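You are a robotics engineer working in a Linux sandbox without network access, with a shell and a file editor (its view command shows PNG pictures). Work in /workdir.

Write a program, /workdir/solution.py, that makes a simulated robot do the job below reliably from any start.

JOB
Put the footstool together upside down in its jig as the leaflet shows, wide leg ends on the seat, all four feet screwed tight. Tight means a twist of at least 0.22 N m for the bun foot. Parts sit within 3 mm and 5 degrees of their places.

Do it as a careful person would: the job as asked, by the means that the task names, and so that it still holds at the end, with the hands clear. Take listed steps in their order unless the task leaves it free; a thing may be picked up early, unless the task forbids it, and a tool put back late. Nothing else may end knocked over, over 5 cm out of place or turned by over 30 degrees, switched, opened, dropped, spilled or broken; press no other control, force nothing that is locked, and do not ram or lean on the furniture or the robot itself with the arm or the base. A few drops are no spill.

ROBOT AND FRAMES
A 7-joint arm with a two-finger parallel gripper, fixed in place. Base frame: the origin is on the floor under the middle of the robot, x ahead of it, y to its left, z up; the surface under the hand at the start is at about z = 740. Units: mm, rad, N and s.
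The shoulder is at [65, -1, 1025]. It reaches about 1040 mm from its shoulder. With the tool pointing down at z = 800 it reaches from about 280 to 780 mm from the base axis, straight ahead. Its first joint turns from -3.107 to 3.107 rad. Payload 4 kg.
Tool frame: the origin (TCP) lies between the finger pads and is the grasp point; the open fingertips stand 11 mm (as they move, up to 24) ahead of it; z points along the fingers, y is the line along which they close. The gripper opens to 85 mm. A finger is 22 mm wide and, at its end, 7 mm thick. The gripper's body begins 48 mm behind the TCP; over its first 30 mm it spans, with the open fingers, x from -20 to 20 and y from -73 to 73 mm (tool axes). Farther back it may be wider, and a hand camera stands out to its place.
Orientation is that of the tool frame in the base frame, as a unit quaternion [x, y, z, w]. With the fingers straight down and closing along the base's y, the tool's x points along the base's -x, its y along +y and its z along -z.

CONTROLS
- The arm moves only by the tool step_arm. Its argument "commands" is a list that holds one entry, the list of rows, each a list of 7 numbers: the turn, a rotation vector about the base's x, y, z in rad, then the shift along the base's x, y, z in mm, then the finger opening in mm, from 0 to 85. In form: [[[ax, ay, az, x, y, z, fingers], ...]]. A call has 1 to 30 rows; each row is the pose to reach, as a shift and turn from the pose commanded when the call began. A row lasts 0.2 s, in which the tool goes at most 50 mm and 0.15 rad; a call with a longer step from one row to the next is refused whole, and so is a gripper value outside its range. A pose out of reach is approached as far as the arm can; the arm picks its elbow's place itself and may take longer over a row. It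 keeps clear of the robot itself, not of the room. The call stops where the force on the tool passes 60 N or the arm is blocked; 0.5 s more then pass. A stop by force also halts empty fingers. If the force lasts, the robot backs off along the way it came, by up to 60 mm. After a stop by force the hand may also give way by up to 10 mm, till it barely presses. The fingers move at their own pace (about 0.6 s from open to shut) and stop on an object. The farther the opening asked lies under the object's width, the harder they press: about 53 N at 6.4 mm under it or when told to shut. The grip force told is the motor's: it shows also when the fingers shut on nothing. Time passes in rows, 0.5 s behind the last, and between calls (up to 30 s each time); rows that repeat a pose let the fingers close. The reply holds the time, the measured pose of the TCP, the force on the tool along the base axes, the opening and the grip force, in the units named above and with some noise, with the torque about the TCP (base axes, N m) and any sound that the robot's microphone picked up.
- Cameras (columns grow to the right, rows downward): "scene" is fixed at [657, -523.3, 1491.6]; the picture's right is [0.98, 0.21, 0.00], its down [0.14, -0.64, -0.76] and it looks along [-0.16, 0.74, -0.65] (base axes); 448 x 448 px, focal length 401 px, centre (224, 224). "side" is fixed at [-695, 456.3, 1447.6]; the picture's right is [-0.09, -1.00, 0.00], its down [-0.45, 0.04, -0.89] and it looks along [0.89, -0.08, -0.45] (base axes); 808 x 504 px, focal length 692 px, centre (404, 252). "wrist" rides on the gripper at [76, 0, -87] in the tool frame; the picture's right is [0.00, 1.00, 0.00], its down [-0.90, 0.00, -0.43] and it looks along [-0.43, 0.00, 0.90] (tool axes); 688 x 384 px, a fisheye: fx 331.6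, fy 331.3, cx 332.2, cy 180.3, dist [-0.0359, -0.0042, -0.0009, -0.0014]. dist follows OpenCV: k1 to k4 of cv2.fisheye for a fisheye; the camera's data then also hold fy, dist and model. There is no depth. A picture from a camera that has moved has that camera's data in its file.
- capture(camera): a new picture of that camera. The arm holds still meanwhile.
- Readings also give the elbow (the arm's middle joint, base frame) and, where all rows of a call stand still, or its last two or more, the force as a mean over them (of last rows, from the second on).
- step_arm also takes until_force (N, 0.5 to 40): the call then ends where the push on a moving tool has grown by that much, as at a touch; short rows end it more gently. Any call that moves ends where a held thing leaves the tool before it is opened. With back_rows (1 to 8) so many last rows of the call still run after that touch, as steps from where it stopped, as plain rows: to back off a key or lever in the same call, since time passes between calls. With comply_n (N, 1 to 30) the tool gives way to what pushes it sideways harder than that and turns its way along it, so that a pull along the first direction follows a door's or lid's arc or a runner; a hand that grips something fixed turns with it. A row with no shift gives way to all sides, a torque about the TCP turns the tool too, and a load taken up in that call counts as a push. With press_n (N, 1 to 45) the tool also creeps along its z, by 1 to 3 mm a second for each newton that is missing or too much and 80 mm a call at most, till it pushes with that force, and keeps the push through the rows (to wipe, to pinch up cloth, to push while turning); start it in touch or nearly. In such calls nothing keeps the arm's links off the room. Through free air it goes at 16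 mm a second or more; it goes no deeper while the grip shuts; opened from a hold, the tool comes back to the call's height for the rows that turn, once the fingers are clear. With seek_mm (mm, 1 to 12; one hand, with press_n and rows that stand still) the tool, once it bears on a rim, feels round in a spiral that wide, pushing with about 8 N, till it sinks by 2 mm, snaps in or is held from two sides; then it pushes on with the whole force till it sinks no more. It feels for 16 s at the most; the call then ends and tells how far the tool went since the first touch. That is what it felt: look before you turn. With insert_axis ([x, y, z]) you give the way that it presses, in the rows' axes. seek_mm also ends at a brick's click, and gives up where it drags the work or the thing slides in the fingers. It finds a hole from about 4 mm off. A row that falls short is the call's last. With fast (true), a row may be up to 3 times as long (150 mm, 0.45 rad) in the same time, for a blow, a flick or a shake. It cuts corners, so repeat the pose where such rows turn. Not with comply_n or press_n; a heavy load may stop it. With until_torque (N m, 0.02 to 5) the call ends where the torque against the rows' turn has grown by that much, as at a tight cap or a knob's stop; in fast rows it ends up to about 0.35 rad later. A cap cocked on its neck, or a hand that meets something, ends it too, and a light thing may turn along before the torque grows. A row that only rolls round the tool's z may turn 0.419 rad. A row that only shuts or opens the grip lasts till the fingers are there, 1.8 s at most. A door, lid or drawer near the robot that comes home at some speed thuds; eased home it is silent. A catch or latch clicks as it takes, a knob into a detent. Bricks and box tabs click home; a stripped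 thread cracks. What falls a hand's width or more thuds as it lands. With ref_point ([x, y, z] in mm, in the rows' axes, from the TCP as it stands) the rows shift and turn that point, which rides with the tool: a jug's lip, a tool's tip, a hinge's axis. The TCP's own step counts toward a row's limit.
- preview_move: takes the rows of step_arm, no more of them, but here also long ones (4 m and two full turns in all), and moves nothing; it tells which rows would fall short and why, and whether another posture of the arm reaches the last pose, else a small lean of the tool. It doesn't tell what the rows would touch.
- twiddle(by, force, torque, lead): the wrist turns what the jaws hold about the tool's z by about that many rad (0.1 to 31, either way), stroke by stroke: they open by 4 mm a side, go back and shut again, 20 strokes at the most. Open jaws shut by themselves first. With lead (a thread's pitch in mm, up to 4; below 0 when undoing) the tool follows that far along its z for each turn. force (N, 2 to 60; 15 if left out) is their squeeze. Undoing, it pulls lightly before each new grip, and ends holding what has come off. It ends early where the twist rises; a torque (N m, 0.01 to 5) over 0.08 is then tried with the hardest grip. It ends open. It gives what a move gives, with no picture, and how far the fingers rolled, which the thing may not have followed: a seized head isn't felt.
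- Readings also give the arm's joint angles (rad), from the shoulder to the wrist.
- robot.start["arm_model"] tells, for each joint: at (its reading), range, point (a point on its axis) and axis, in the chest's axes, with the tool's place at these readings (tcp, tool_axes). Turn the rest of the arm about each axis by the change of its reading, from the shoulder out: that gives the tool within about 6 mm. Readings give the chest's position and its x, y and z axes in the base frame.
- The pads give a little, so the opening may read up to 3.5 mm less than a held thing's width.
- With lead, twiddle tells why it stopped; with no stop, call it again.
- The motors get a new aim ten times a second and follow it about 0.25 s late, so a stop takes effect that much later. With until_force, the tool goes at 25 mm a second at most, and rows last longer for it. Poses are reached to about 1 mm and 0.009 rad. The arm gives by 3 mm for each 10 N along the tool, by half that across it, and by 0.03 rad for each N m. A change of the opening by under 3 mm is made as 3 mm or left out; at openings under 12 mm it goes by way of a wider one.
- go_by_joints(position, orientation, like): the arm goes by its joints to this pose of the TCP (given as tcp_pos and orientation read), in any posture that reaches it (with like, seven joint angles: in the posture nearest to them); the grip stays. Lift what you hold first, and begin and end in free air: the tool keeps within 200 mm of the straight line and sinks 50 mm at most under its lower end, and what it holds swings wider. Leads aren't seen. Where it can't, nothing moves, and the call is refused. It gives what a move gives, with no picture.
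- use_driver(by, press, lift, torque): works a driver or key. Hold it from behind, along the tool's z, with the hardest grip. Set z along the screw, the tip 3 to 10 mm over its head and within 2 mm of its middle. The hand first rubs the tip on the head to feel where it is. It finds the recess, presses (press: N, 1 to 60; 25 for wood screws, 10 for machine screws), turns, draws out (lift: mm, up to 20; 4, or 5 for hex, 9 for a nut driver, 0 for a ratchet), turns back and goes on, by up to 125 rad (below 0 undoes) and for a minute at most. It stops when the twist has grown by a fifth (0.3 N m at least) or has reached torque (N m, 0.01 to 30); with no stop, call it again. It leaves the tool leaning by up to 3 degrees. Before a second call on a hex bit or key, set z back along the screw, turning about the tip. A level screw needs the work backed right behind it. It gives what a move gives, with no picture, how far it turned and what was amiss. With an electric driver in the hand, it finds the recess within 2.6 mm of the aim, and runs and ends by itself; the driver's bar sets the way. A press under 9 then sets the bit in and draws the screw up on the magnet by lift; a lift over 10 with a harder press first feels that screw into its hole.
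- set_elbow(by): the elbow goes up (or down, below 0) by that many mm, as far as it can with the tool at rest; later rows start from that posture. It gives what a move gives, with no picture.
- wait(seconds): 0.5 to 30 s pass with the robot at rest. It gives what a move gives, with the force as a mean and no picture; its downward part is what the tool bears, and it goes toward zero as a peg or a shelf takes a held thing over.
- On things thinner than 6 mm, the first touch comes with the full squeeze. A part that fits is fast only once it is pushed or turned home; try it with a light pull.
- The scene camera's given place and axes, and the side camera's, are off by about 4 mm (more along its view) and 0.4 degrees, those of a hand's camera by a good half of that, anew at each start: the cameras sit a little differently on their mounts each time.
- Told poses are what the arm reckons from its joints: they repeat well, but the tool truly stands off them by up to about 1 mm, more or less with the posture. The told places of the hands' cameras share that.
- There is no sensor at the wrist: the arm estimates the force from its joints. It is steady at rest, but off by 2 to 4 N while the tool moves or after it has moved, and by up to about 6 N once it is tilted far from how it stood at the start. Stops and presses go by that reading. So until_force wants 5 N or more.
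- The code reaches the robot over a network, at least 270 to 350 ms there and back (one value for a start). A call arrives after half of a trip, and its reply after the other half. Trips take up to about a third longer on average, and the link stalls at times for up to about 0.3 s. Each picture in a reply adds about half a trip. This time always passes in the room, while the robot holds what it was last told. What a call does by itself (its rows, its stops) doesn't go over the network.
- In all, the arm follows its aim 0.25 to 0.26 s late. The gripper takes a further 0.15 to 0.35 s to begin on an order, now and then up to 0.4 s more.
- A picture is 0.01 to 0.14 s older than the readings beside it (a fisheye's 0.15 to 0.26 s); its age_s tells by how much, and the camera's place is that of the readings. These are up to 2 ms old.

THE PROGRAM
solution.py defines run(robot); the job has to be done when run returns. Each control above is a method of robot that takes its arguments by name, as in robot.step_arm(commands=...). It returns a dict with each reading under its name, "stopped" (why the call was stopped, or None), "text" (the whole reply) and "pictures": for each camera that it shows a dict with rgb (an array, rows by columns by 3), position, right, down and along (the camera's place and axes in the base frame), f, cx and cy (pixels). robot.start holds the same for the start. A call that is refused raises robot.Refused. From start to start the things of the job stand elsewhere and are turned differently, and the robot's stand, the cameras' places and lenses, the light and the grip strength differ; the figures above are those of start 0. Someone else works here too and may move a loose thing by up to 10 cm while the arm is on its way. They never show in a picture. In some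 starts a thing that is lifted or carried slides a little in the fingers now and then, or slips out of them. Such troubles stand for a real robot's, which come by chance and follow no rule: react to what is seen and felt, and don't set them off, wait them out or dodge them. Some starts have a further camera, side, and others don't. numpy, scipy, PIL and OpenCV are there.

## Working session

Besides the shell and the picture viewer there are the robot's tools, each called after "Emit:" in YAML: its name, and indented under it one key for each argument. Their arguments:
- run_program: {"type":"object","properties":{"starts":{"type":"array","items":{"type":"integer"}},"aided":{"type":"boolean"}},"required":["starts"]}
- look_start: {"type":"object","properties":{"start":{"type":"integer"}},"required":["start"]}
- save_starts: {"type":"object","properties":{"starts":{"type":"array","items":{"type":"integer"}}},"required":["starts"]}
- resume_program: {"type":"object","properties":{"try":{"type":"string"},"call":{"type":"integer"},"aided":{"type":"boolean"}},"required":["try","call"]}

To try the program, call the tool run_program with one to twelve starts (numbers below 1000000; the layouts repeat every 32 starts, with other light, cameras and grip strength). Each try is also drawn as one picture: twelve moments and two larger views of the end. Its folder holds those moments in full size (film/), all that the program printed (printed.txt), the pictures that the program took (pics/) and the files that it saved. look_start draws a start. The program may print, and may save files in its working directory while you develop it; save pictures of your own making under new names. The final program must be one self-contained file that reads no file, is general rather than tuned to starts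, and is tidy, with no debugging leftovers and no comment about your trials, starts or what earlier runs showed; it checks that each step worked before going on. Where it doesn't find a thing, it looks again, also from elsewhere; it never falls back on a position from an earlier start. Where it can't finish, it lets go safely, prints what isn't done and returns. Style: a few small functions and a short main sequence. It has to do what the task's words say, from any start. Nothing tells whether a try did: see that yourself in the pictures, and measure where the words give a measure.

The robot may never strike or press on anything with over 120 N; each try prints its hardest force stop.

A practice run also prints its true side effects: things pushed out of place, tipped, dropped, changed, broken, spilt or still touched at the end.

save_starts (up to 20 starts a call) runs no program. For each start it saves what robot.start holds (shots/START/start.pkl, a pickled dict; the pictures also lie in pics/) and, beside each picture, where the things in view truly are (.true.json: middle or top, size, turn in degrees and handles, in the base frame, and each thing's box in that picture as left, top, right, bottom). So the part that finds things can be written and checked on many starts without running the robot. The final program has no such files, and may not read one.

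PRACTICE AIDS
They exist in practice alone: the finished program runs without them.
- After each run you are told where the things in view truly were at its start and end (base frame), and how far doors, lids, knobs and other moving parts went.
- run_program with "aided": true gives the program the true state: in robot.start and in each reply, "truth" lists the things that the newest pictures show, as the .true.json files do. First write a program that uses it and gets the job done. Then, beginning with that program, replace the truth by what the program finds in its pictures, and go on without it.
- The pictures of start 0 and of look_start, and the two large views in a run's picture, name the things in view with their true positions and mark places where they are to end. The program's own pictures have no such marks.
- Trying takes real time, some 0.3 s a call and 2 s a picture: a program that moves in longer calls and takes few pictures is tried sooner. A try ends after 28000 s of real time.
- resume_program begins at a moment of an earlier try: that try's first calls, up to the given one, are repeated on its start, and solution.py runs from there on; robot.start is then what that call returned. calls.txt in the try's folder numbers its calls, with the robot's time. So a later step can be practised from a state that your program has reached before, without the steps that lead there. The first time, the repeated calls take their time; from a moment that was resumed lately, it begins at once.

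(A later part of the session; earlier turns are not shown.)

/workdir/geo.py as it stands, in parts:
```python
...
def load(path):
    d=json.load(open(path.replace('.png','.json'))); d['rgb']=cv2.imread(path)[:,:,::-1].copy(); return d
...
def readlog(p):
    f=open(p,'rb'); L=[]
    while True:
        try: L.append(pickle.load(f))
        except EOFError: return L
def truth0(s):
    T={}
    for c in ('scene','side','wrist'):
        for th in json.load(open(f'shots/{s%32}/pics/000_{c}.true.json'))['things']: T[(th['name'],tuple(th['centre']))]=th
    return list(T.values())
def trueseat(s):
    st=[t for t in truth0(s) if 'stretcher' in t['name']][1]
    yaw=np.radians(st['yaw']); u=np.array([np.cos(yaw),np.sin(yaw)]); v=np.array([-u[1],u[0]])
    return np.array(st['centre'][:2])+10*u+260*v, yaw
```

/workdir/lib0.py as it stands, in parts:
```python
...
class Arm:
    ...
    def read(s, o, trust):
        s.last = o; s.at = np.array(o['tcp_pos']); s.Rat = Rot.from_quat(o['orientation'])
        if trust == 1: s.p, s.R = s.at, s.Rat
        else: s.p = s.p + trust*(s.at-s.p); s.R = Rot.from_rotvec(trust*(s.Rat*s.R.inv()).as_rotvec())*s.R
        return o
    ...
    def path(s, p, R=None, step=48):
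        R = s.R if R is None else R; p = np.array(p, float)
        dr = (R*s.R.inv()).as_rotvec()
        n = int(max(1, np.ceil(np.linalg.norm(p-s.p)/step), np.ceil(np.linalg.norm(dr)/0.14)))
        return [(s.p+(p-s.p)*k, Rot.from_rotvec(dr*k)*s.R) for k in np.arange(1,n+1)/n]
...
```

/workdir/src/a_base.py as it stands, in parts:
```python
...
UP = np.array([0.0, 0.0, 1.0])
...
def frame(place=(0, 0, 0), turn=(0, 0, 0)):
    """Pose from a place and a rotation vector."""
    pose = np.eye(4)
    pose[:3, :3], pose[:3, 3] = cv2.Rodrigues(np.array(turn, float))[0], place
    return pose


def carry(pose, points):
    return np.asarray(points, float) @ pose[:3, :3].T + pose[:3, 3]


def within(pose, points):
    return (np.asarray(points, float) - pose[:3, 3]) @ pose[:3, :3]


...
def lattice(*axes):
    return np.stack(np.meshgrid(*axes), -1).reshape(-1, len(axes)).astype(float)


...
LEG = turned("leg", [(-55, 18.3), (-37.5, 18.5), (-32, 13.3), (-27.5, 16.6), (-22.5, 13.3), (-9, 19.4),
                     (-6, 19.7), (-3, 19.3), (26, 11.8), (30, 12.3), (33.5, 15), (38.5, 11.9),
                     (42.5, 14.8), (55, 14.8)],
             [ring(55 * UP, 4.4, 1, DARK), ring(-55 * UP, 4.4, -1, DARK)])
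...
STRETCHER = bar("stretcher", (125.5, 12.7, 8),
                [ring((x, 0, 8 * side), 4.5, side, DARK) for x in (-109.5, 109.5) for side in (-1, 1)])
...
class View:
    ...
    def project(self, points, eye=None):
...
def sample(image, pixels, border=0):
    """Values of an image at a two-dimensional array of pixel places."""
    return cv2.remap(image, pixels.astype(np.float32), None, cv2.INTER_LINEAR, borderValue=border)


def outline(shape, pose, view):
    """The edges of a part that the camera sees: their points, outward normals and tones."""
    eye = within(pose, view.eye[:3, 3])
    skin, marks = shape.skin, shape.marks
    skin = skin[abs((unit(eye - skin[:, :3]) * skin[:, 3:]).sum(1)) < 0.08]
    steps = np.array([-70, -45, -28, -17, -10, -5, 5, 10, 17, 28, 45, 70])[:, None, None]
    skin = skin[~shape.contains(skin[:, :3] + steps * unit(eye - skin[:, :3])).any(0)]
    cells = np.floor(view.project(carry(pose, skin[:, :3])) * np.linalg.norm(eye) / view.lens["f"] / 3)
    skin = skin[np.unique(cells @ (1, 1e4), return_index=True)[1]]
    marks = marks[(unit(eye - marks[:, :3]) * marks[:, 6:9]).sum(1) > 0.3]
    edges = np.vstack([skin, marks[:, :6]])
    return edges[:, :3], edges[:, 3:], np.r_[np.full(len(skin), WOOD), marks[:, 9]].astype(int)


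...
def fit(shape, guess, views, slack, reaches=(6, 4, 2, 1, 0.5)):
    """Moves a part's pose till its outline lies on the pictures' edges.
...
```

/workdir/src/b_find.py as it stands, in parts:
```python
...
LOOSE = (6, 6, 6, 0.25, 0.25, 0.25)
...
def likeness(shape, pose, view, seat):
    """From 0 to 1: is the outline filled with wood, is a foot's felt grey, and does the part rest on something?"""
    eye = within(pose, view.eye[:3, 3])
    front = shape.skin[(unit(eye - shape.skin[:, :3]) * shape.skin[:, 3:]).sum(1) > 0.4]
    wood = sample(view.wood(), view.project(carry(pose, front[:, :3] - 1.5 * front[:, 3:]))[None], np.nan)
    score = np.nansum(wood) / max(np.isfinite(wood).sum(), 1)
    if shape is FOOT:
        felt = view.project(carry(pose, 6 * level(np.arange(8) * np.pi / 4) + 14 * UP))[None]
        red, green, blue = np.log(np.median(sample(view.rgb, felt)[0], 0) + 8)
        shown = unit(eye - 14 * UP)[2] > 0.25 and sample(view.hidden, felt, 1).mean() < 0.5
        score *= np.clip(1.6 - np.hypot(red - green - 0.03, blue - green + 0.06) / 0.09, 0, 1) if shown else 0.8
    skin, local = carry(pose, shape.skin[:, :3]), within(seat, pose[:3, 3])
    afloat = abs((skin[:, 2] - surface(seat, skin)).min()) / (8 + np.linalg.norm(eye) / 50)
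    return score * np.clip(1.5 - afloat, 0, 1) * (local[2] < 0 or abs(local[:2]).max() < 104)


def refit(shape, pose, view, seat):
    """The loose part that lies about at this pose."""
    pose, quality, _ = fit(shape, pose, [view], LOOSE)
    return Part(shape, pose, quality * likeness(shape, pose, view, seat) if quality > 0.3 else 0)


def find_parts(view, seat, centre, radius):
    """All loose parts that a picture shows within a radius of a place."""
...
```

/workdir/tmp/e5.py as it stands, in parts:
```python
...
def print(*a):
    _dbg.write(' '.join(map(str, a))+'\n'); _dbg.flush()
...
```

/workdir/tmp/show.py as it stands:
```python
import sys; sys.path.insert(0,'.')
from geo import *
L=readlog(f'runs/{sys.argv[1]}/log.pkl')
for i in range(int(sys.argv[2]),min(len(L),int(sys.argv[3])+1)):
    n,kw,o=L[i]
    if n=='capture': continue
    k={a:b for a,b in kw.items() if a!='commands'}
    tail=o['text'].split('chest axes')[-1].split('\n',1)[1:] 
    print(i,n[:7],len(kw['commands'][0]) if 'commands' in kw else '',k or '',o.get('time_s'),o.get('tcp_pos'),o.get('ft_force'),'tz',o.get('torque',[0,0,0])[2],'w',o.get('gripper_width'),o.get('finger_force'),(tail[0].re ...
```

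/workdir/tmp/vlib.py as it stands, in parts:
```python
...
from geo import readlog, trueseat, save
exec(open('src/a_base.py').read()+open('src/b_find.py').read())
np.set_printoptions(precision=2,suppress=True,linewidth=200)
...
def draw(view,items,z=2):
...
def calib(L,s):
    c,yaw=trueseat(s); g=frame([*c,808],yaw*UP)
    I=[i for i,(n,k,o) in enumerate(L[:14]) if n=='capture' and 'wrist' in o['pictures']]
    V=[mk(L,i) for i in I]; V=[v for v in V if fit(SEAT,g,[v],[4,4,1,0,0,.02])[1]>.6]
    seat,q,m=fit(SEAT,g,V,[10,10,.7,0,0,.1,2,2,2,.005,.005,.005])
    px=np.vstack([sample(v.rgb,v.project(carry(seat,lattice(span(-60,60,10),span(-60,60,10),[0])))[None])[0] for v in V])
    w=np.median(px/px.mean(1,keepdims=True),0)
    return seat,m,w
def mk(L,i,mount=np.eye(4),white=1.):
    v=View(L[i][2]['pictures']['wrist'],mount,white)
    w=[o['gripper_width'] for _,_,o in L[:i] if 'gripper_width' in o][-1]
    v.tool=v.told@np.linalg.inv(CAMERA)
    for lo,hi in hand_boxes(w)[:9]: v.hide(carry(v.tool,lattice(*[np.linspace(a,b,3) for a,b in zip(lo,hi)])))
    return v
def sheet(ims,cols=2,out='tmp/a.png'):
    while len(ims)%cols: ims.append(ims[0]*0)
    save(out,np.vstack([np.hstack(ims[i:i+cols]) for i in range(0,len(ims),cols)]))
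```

```bash
cd /workdir && python - <<'E'
s=open('src/a_base.py').read()
s=s.replace('''    steps = np.array([-70, -45, -28, -17, -10, -5, 5, 10, 17, 28, 45, 70])[:, None, None]
''','''    steps = np.outer([-1, 1], np.linspace(2, 10.4, 13) ** 2).reshape(-1, 1, 1)
''')
open('src/a_base.py','w').write(s)
E
cat > tmp/v15.py <<'E'
exec(open('tmp/vlib.py').read())
ims=[]
for a in sys.argv[1:]:
    run,i=a.split(':'); i=int(i); s=int(run.split('start')[1]); L=readlog(f'runs/{run}/log.pkl'); seat,m,w=calib(L,s)
    v=mk(L,i,m,w); items=[]
    for t in L[i][2]['truth']:
        if ' leg' in t['name'] and t['tilt']==0 and t['centre'][2]<850:
            p=refit(LEG,frame(t['centre']),v,seat); items.append(p); print(a,within(seat,t['centre']),round(p.quality,2),round(fit(LEG,frame(t['centre']),[v],LOOSE)[1],2),p.pose[:3,3]-t['centre'])
    P=find_parts(v,seat,v.eye[:3,3],400); print([(p.shape.name,round(p.quality,2),within(seat,p.pose[:3,3]).round(),p.pose[2,2].round(2)) for p in P])
    im=draw(v,items,3); c=v.project(min(items,key=lambda p:p.quality).pose[:3,3])*3; x,y=np.clip(c-[250,200],0,[1564,752]).astype(int); ims.append(im[y:y+400,x:x+500])
sheet(ims,3)
E
python tmp/v15.py 007_start9:44 006_start20:17 006_start13:15 006_start30:17 007_start24:44 007_start24:5
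```

```text
007_start9:44 [-84.17 380.04  -1.07] 0.92 0.94 [-0.07 -1.57 -0.91]
007_start9:44 [-122.91  309.9    -1.07] 0.9 0.91 [0.03 0.05 0.71]
[('leg', np.float64(0.95), array([-84., 379.,  -2.]), np.float64(1.0)), ('leg', np.float64(0.87), array([-123.,  310.,   -0.]), np.float64(1.0))]
006_start20:17 [  1.66 242.18  -0.27] 0.0 0.8 [2.54 0.32 1.61]
006_start20:17 [132.18 302.92  -0.27] 0.8 0.87 [ 2.82 -0.81 -1.31]
006_start20:17 [-154.91  304.34   -0.27] 0.88 0.88 [ 2.77  0.73 -2.23]
006_start20:17 [ 46.52 323.01  -0.27] 0.0 0.86 [3.35 0.24 1.9 ]
[('leg', np.float64(0.89), array([-153.,  303.,   -3.]), np.float64(1.0)), ('leg', np.float64(0.79), array([134., 300.,  -2.]), np.float64(1.0)), ('foot', np.float64(0.61), array([ 50., 330., -41.]), np.float64(-0.97)), ('foot', np.float64(0.55), array([  1., 238., -36.]), np.float64(-0.89))]
006_start13:15 [-96.17 228.32   0.06] 0.97 0.97 [-1.43  1.57 -1.25]
006_start13:15 [-172.6   283.4     0.06] 0.0 0.84 [-0.22  2.27  0.7 ]
006_start13:15 [ 49.46 259.57   0.06] 0.95 0.96 [-1.08  0.86 -2.32]
[('leg', np.float64(0.99), array([ 49., 261.,  -3.]), np.float64(1.0)), ('leg', np.float64(0.95), array([-96., 230.,  -2.]), np.float64(1.0)), ('leg', np.float64(0.83), array([240., 255., -53.]), np.float64(-0.07))]
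006_start30:17 [-126.04  261.82   -0.83] 0.75 0.75 [ 0.03  0.73 -0.53]
006_start30:17 [ 50.04 251.28  -0.83] 0.0 0.79 [-1.29  1.12  2.22]
006_start30:17 [-58.87 278.11  -0.83] 0.8 0.82 [-0.85  1.36 -0.83]
[('leg', np.float64(0.79), array([-59., 280.,  -2.]), np.float64(1.0)), ('leg', np.float64(0.75), array([-125.,  262.,   -1.]), np.float64(1.0)), ('leg', np.float64(0.69), array([ 50., 254.,  -9.]), np.float64(-1.0))]
007_start24:44 [-87.35 408.39  -0.43] 0 0 [0. 0. 0.]
007_start24:44 [-177.11  290.27   -0.43] 0.0 0.96 [-0.1   1.39  1.06]
[]
007_start24:5 [-87.35 408.39  -0.43] 0.94 0.96 [ 0.68 -1.01 -5.63]
007_start24:5 [ 74.64 221.06  -0.43] 0.73 0.73 [ 0.55 -1.3  -3.53]
007_start24:5 [-177.11  290.27   -0.43] 0.8 0.84 [ 1.23 -1.6  -3.03]
007_start24:5 [ 80.98 288.23  -0.43] 0.73 0.73 [ 0.06 -0.88 -5.33]
[('leg', np.float64(0.75), array([ 80., 286.,  -4.]), np.float64(1.0))]
```

```bash
cd /workdir && python - <<'E'
s=open('src/b_find.py').read()
s=s.replace('''    return score * np.clip(1.5 - afloat, 0, 1) * (local[2] < 0 or abs(local[:2]).max() < 104)''','''    borne = skin[:, 2].min() < seat[2, 3] - 30 or abs(local[:2]).max() < 104
    return score * np.clip(1.5 - afloat, 0, 1) * borne''')
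open('src/b_find.py','w').write(s)
E
python tmp/v15.py 006_start20:17 006_start30:17 006_start13:17 007_start24:44 | grep '^\[' 
cat > tmp/v16.py <<'E'
exec(open('tmp/vlib.py').read())
R=[]
for run in ['006_start0','006_start13','006_start20','006_start30','007_start9','007_start24','007_start1','007_start10','007_start22','007_start26']:
    s=int(run.split('start')[1]); L=readlog(f'runs/{run}/log.pkl'); seat,m,w=calib(L,s)
    for i,(n,k,o) in enumerate(L):
        if n!='capture' or 'wrist' not in o['pictures']: continue
        v=mk(L,i,m,w)
        for t in o['truth']:
            if 'stretcher' in t['name'] and t['tilt']%180==0:
                g=frame(t['centre'],np.radians(t['yaw'])*UP); D=np.linalg.norm(v.eye[:3,3]-t['centre'])
                if D>520 or sample(v.hidden,v.project(carry(g,lattice([-30,0,30],[0],[8])))[None],1).max()>0: continue
                if t['centre'][2]>900 and len([x for x in o['truth'] if 'stretcher' in x['name'] and x['centre'][2]>900])>1: continue
                p,q,_=fit(STRETCHER,g,[v],LOOSE)
                if q<.6: continue
                x,y=np.meshgrid(np.arange(-40,40.1,1.),np.arange(-7,7.1,2))
                pr=np.log(sample(v.rgb,v.project(carry(p,np.dstack([x,y,0*x+8])))).mean((0,2))+8)
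                R.append((t['tilt'],D,within(p,v.eye[:3,3]),pr,run,i))
import pickle; pickle.dump(R,open('tmp/v16.pkl','wb'))
def f(pr):
    d=pr-np.polyval(np.polyfit(np.arange(81),pr,2),np.arange(81)); return np.ptp(d[20:61]), abs(pr[24:61]-pr[20:57]).max()
for lo,hi in ((0,200),(200,300),(300,420),(420,520)):
  for tl in (0,180):
    B=np.array([f(r[3]) for r in R if r[0]==tl and lo<r[1]<hi]); print(lo,tl,len(B),np.percentile(B,[0,10,50,90,100],axis=0).T.tolist().__repr__() if 0 else np.percentile(B,[0,10,50,90,100],axis=0).T.ravel())
E
python tmp/v16.py
```

```text
[('leg', np.float64(0.94), array([  4., 240.,   1.]), np.float64(1.0)), ('leg', np.float64(0.89), array([-153.,  303.,   -3.]), np.float64(1.0)), ('leg', np.float64(0.82), array([ 49., 321.,   1.]), np.float64(1.0)), ('leg', np.float64(0.79), array([134., 300.,  -2.]), np.float64(1.0))]
[('leg', np.float64(0.79), array([-59., 280.,  -2.]), np.float64(1.0)), ('leg', np.float64(0.78), array([ 50., 253.,   2.]), np.float64(1.0)), ('leg', np.float64(0.75), array([-125.,  262.,   -1.]), np.float64(1.0))]
[('leg', np.float64(0.92), array([-172.,  285.,   -1.]), np.float64(1.0)), ('leg', np.float64(0.82), array([ 50., 261.,   0.]), np.float64(1.0)), ('leg', np.float64(0.8), array([-96., 230.,  -2.]), np.float64(1.0)), ('leg', np.float64(0.64), array([203., 253., -12.]), np.float64(1.0))]
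[('leg', np.float64(0.95), array([-176.,  291.,    1.]), np.float64(1.0))]
0 0 11 [1.24 1.29 1.39 1.82 2.05 0.97 1.02 1.14 1.65 1.92]
0 180 4 [0.1  0.11 0.14 0.22 0.25 0.1  0.11 0.14 0.22 0.25]
200 0 13 [0.59 0.69 0.98 1.71 1.91 0.61 0.71 0.96 1.68 1.94]
200 180 15 [0.06 0.06 0.08 0.15 0.33 0.05 0.06 0.09 0.14 0.15]
300 0 39 [0.41 0.5  0.68 1.13 1.82 0.3  0.42 0.59 1.08 1.58]
300 180 18 [0.06 0.07 0.5  0.53 0.56 0.05 0.06 0.54 0.58 0.6 ]
420 0 60 [0.06 0.16 0.44 0.76 1.02 0.04 0.13 0.42 0.66 0.91]
420 180 66 [0.03 0.05 0.08 0.47 1.05 0.02 0.04 0.07 0.4  0.61]
```

```bash
cd /workdir && grep -n -i "lost\|left\|moved" runs/007_*/dbg.txt | cut -c1-260; python tmp/show.py 007_start1 26 36 300; python tmp/show.py 007_start22 34 42 300; python - <<'E'
import sys; sys.path.insert(0,'.')
from geo import *
L=readlog('runs/007_start9/log.pkl'); s=L[0][2]
print([k for k in s]); p=s['pictures']['wrist']; print({k:v for k,v in p.items() if k!='rgb'}); print(s['tcp_pos'],s['orientation'])
print([k for k in L[3][2]])
import glob
for n in (0,2,6,13,23,30):
    s=pickle.load(open(f'shots/{n}/start.pkl','rb')); p=s['pictures']['wrist']; R=Rot.from_quat(s['orientation'])
    print(n,s['tcp_pos'],R.inv().apply(np.array(p['position'])-s['tcp_pos']).round(1),R.inv().apply(p['along']).round(3),R.inv().apply(p['right']).round(3),list(s['pictures']),[ (t['centre'],t['yaw'],t['size']) for t in truth0(n) if 'leaf' in t['name']][:1])
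E
```

```text
runs/007_start1/dbg.txt:13:[34] LOST 60.4 [412.6, -186.4, 1074.5] F [-0.3, 0.7, 0.5] T [0.16, -0.01, -0.23] w 0.0 stopped in row 10: the held thing left the tool; t {'heard': 'thud'}
runs/007_start10/dbg.txt:29:[65] LOST 100.2 [239.0, 652.2, 1002.8] F [1.0, 0.2, -1.4] T [-0.38, 0.18, -0.12] w 0.0 stopped in row 4: the held thing left the tool; th {'out of reach, approached as far as the arm can': 'row 4 (row 4: joint 4 at its end (1 is at 
runs/007_start9/dbg.txt:35:moved at grasp ([479.0, -210.0, 760.0], 0.0, 0)
26 step_ar 8  48.0 [579.8, 149.3, 1010.3] [-0.1, 0.6, 0.1] tz -0.09 w 55.0 0.0 
27 step_ar 2  50.0 [579.0, 151.2, 931.4] [0.1, 1.0, 0.5] tz -0.09 w 55.0 0.0 
29 step_ar 3  52.0 [578.8, 151.2, 856.3] [-0.1, -0.2, 0.0] tz -0.13 w 55.0 0.2 
31 step_ar 1  54.7 [579.1, 151.3, 856.4] [0.0, -0.1, 0.1] tz -0.1 w 29.1 35.4 
33 step_ar 5  57.8 [579.3, 151.2, 1080.3] [-0.7, -0.6, -0.3] tz -0.19 w 29.1 35.7 
34 step_ar 10  60.4 [412.6, -186.4, 1074.5] [-0.3, 0.7, 0.5] tz -0.23 w 0.0 20.5 heard: thud | stopped in row 10: the held thing left the tool; the commanded pose is now the measured one
35 step_ar 1  63.0 [412.3, -186.5, 1076.0] [-0.5, 0.5, 0.5] tz -0.11 w 84.8 0.1 
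36 step_ar 1  64.1 [411.9, -186.3, 1101.1] [0.1, 0.3, 0.1] tz -0.19 w 84.8 0.0 
34 step_ar 9  61.1 [416.5, 264.0, 1074.2] [0.6, 0.4, -0.8] tz -0.11 w 29.6 43.1 
35 step_ar 1  62.1 [416.8, 264.8, 1058.9] [0.6, 1.1, -0.9] tz -0.01 w 29.6 42.9 
37 step_ar 5 {'until_force': 7} 65.3 [418.0, 264.3, 1037.9] [0.5, -0.7, -0.6] tz -0.03 w 29.6 42.9 
38 step_ar 5  67.2 [419.7, 268.6, 915.5] [4.4, 5.3, 4.9] tz -0.01 w 28.9 42.8 
39 step_ar 1  69.2 [420.1, 268.4, 915.4] [1.2, 0.5, 1.4] tz -0.05 w 54.9 0.1 
40 step_ar 2  71.2 [417.2, 264.6, 1006.7] [-0.3, -1.2, -0.5] tz -0.11 w 54.9 0.1 
42 step_ar 8  75.1 [175.2, 510.4, 1010.4] [0.2, -0.5, 0.2] tz -0.04 w 54.9 0.1 
['stopped', 'text', 'time_s', 'tcp_pos', 'orientation', 'ft_force', 'torque', 'gripper_width', 'finger_force', 'joint angles', 'elbow', 'chest position', 'chest axes', 'truth', 'pictures', 'arm_model']
{'position': array([ 341.8,   52.7, 1164.5]), 'right': array([ 3.0e-04,  1.0e+00, -1.6e-03]), 'down': array([9.029e-01, 4.000e-04, 4.298e-01]), 'along': array([ 0.4298, -0.0016, -0.9029]), 'f': 331.6, 'cx': 332.2, 'cy': 180.3, 'fy': 331.3, 'dist': array([-0.0359, -0.0042, -0.0009, -0.0014]), 'model': 'fisheye', 'age_s': 0.221}
[417.0, 52.5, 1078.1] [0.0, 1.0, 0.0, 0.0]
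['stopped', 'text', 'taken', 'truth', 'pictures']
0 [143.8, 403.1, 1109.8] [ 75.    0.1 -86.4] [-0.431 -0.001  0.903] [0.    1.    0.001] ['scene', 'wrist', 'side'] []
2 [197.2, 387.9, 1021.3] [ 76.2   0.2 -86.5] [-0.431  0.     0.902] [0. 1. 0.] ['scene', 'wrist', 'side'] []
6 [256.0, 381.6, 1044.7] [ 76.2   0.1 -86.5] [-0.43  -0.     0.903] [0.    1.    0.001] ['scene', 'wrist', 'side'] []
13 [444.1, -33.5, 1056.5] [ 75.    0.6 -86.6] [-0.427 -0.001  0.904] [-0.002  1.     0.001] ['scene', 'wrist', 'side'] []
23 [440.5, -132.9, 1055.5] [ 76.    0.5 -86.7] [-0.429  0.001  0.903] [ 0.001  1.    -0.001] ['scene', 'wrist', 'side'] []
30 [275.9, 368.0, 1078.3] [ 76.    0.4 -86.1] [-0.43   0.     0.903] [0.001 1.    0.   ] ['scene', 'wrist', 'side'] []
```

```bash
cd /workdir && python tmp/show.py 007_start22 26 35 200; sed -n 1,22p runs/007_start22/dbg.txt | cut -c1-200; python tmp/show.py 007_start26 45 60 200; grep -n "^(\[" runs/007_start26/dbg.txt | head -12; for s in 1 10; do python - <<E
import sys; sys.path.insert(0,'.')
from geo import *
L=readlog('runs/007_start$s/log.pkl'); T=[o['truth'] for _,_,o in L if o.get('truth')][-1]; c,y=trueseat($s)
print(c,[(t['centre'],t['tilt']) for t in T if ' leg' in t['name']])
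E
done
```

```text
26 step_ar 7  47.2 [357.5, 619.9, 1010.7] [0.3, -0.9, 0.2] tz -0.07 w 55.6 0.0 
27 step_ar 2  49.6 [356.3, 620.4, 930.3] [-0.3, 0.0, -0.4] tz -0.04 w 55.6 0.1 
29 step_ar 3  52.4 [356.9, 620.7, 855.0] [0.9, -1.4, 0.1] tz -0.06 w 55.6 0.1 
31 step_ar 1  55.0 [356.9, 620.7, 855.4] [0.6, -1.4, 0.4] tz -0.05 w 29.2 42.4 
33 step_ar 5  57.7 [356.5, 619.1, 1019.4] [1.7, 0.1, -0.2] tz -0.14 w 29.2 42.8 
34 step_ar 9  61.1 [416.5, 264.0, 1074.2] [0.6, 0.4, -0.8] tz -0.11 w 29.6 43.1 
35 step_ar 1  62.1 [416.8, 264.8, 1058.9] [0.6, 1.1, -0.9] tz -0.01 w 29.6 42.9 
[2] home 8.5 [385.8, 340.2, 1102.4] F [1.2, 0.4, 0.6] T [-0.13, 0.07, -0.04] w 85.2  
[13] at 25.7 [275.0, 558.0, 856.3] F [1.6, -0.4, 0.9] T [0.14, 0.06, -0.13] w 55.2  
[15] grip 28.4 [275.1, 557.8, 855.8] F [1.6, -0.4, 0.6] T [0.1, 0.13, -0.13] w 29.2  {'mean force': [1.64, -0.37, 0.4]}
([275.0, 558.0, 807.0], -174.0, 0) lean 0
[19] over 35.8 [527.9, 374.5, 1059.4] F [-0.1, -0.3, -0.5] T [0.05, -0.04, -0.17] w 29.2  
([528.0, 375.0, 1011.0], 156.0, 0) [527.53 374.92 948.  ]
[21] down 38.2 [527.9, 374.3, 1037.9] F [0.8, 0.2, 0.6] T [-0.04, -0.04, 0.01] w 29.2  
[22] down2 40.1 [528.3, 374.9, 912.9] F [0.6, 0.6, 0.5] T [-0.07, -0.07, -0.02] w 29.2  
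([528.0, 375.0, 863.0], 156.0, 0)
[29] at 52.4 [356.9, 620.7, 855.0] F [0.9, -1.4, 0.1] T [0.1, -0.01, -0.06] w 55.6  
[31] grip 55.0 [356.9, 620.7, 855.4] F [0.6, -1.4, 0.4] T [0.1, -0.03, -0.05] w 29.2  {'mean force': [0.72, -1.45, 0.46]}
([357.0, 620.0, 807.0], 16.0, 0) lean 0.05
[35] over 62.1 [416.8, 264.8, 1058.9] F [0.6, 1.1, -0.9] T [-0.11, 0.03, -0.01] w 29.6  
([445.0, 288.0, 1029.0], 14.0, 58) [417.22 264.61 948.  ]
[37] down 65.3 [418.0, 264.3, 1037.9] F [0.5, -0.7, -0.6] T [0.12, 0.03, -0.03] w 29.6  
[38] down2 67.2 [419.7, 268.6, 915.5] F [4.4, 5.3, 4.9] T [0.19, -0.05, -0.01] w 28.9  
([529.0, 371.0, 862.0], 172.0, 7)
[45] at 79.1 [172.4, 510.9, 856.4] F [-0.3, 0.6, 0.7] T [-0.03, -0.22, 0.03] w 54.9  
[47] grip 81.7 [172.7, 511.2, 857.1] F [0.0, 0.7, 0.8] T [-0.06, -0.2, 0.05] w 29.2  {'mean force': [-0.03, 0.74, 0.84]}
([173.0, 511.0, 807.0], -29.0, 0) lean 0
[51] over 87.4 [415.5, 486.5, 1069.5] F [-2.4, 2.5, 11.5] T [0.34, -0.37, 0.01] w 29.2  
([416.0, 489.0, 1020.0], -52.0, 3) [417.22 485.23 948.  ]
45 step_ar 3  72.6 [234.4, 690.3, 855.7] [2.1, 0.1, 0.8] tz -0.04 w 55.6 0.0 
47 step_ar 1  75.0 [234.2, 690.4, 856.0] [0.1, -0.5, 0.1] tz -0.07 w 29.2 40.3 
49 step_ar 5  77.4 [234.6, 688.7, 1001.6] [0.1, 1.1, -1.1] tz -0.12 w 29.2 39.4 
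50 step_ar 7  80.0 [381.8, 450.1, 1074.5] [-0.1, 3.2, -0.3] tz 0.05 w 29.2 39.5 
51 step_ar 1  81.0 [381.6, 450.2, 1060.2] [-0.1, 0.4, 1.7] tz 0.02 w 29.2 40.4 
53 step_ar 5 {'until_force': 7} 83.0 [381.5, 450.4, 1055.8] [0.4, 1.0, 1.4] tz -0.13 w 29.2 39.9 stopped in row 4: the force on the tool changed by as much as was asked; the commanded pose now lies on the row's line, as far along as the tool got
54 step_ar 2 {'press_n': 8, 'seek_mm': 5} 100.4 [387.2, 451.4, 1053.8] [-3.2, 4.0, 6.9] tz -0.14 w 29.2 39.7 
55 step_ar 6  102.0 [387.7, 452.8, 1019.8] [-0.9, -0.1, 1.7] tz -0.03 w 36.8 39.4 stops so far: 1, the hardest at 60 N | stopped in row 4: the force on the tool passed its limit at 60 N (the readings are from after the stop); the commanded pose is now the measured one
56 step_ar 1  103.5 [387.8, 452.6, 1018.8] [-1.2, 2.1, 1.3] tz -0.09 w 54.8 0.0 stops so far: 1, the hardest at 60 N
57 step_ar 1  104.5 [387.7, 453.3, 1009.8] [0.2, -0.1, -0.2] tz -0.14 w 54.8 0.0 stops so far: 1, the hardest at 60 N
59 step_ar 2  106.1 [376.2, 388.0, 1008.7] [-0.2, 0.4, 0.9] tz -0.02 w 54.8 0.1 stops so far: 1, the hardest at 60 N
60 step_ar 2  107.3 [375.5, 388.2, 950.8] [2.6, 1.3, 1.4] tz 0.12 w 54.8 0.1 stops so far: 1, the hardest at 60 N
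4:([284.0, 614.0, 807.0], -31.0, 0) lean 0
6:([493.0, 340.0, 1008.0], -64.0, 0) [492.53 339.92 948.  ]
9:([492.0, 340.0, 863.0], -64.0, 0)
12:([63.0, 458.0, 807.0], -25.0, 0) lean 0
14:([383.0, 230.0, 1011.0], -79.0, 1) [382.22 229.61 948.  ]
17:([382.0, 229.0, 863.0], -79.0, 0)
20:([234.0, 690.0, 807.0], -89.0, 0) lean 0.1
22:([379.0, 446.0, 1008.0], -113.0, 6) [382.22 450.23 948.  ]
26:([376.0, 388.0, 827.0], 162.0, 94)
29:([376.0, 388.0, 827.0], 162.0, 94) lean 0
32:([376.0, 388.0, 827.0], 162.0, 94) lean 0
35:([376.0, 388.0, 827.0], 162.0, 94) lean 0
[ 460. -130.] [([538.0, -209.0, 863.0], 0), ([438.0, -282.0, 771.0], 94), ([538.0, -52.0, 863.0], 0), ([382.0, -207.0, 863.0], 0)]
[382.2233047  339.91883092] [([382.0, 230.0, 863.0], 0), ([492.0, 340.0, 863.0], 0), ([382.0, 450.0, 863.0], 0), ([302.0, 782.0, 759.0], 94)]
```

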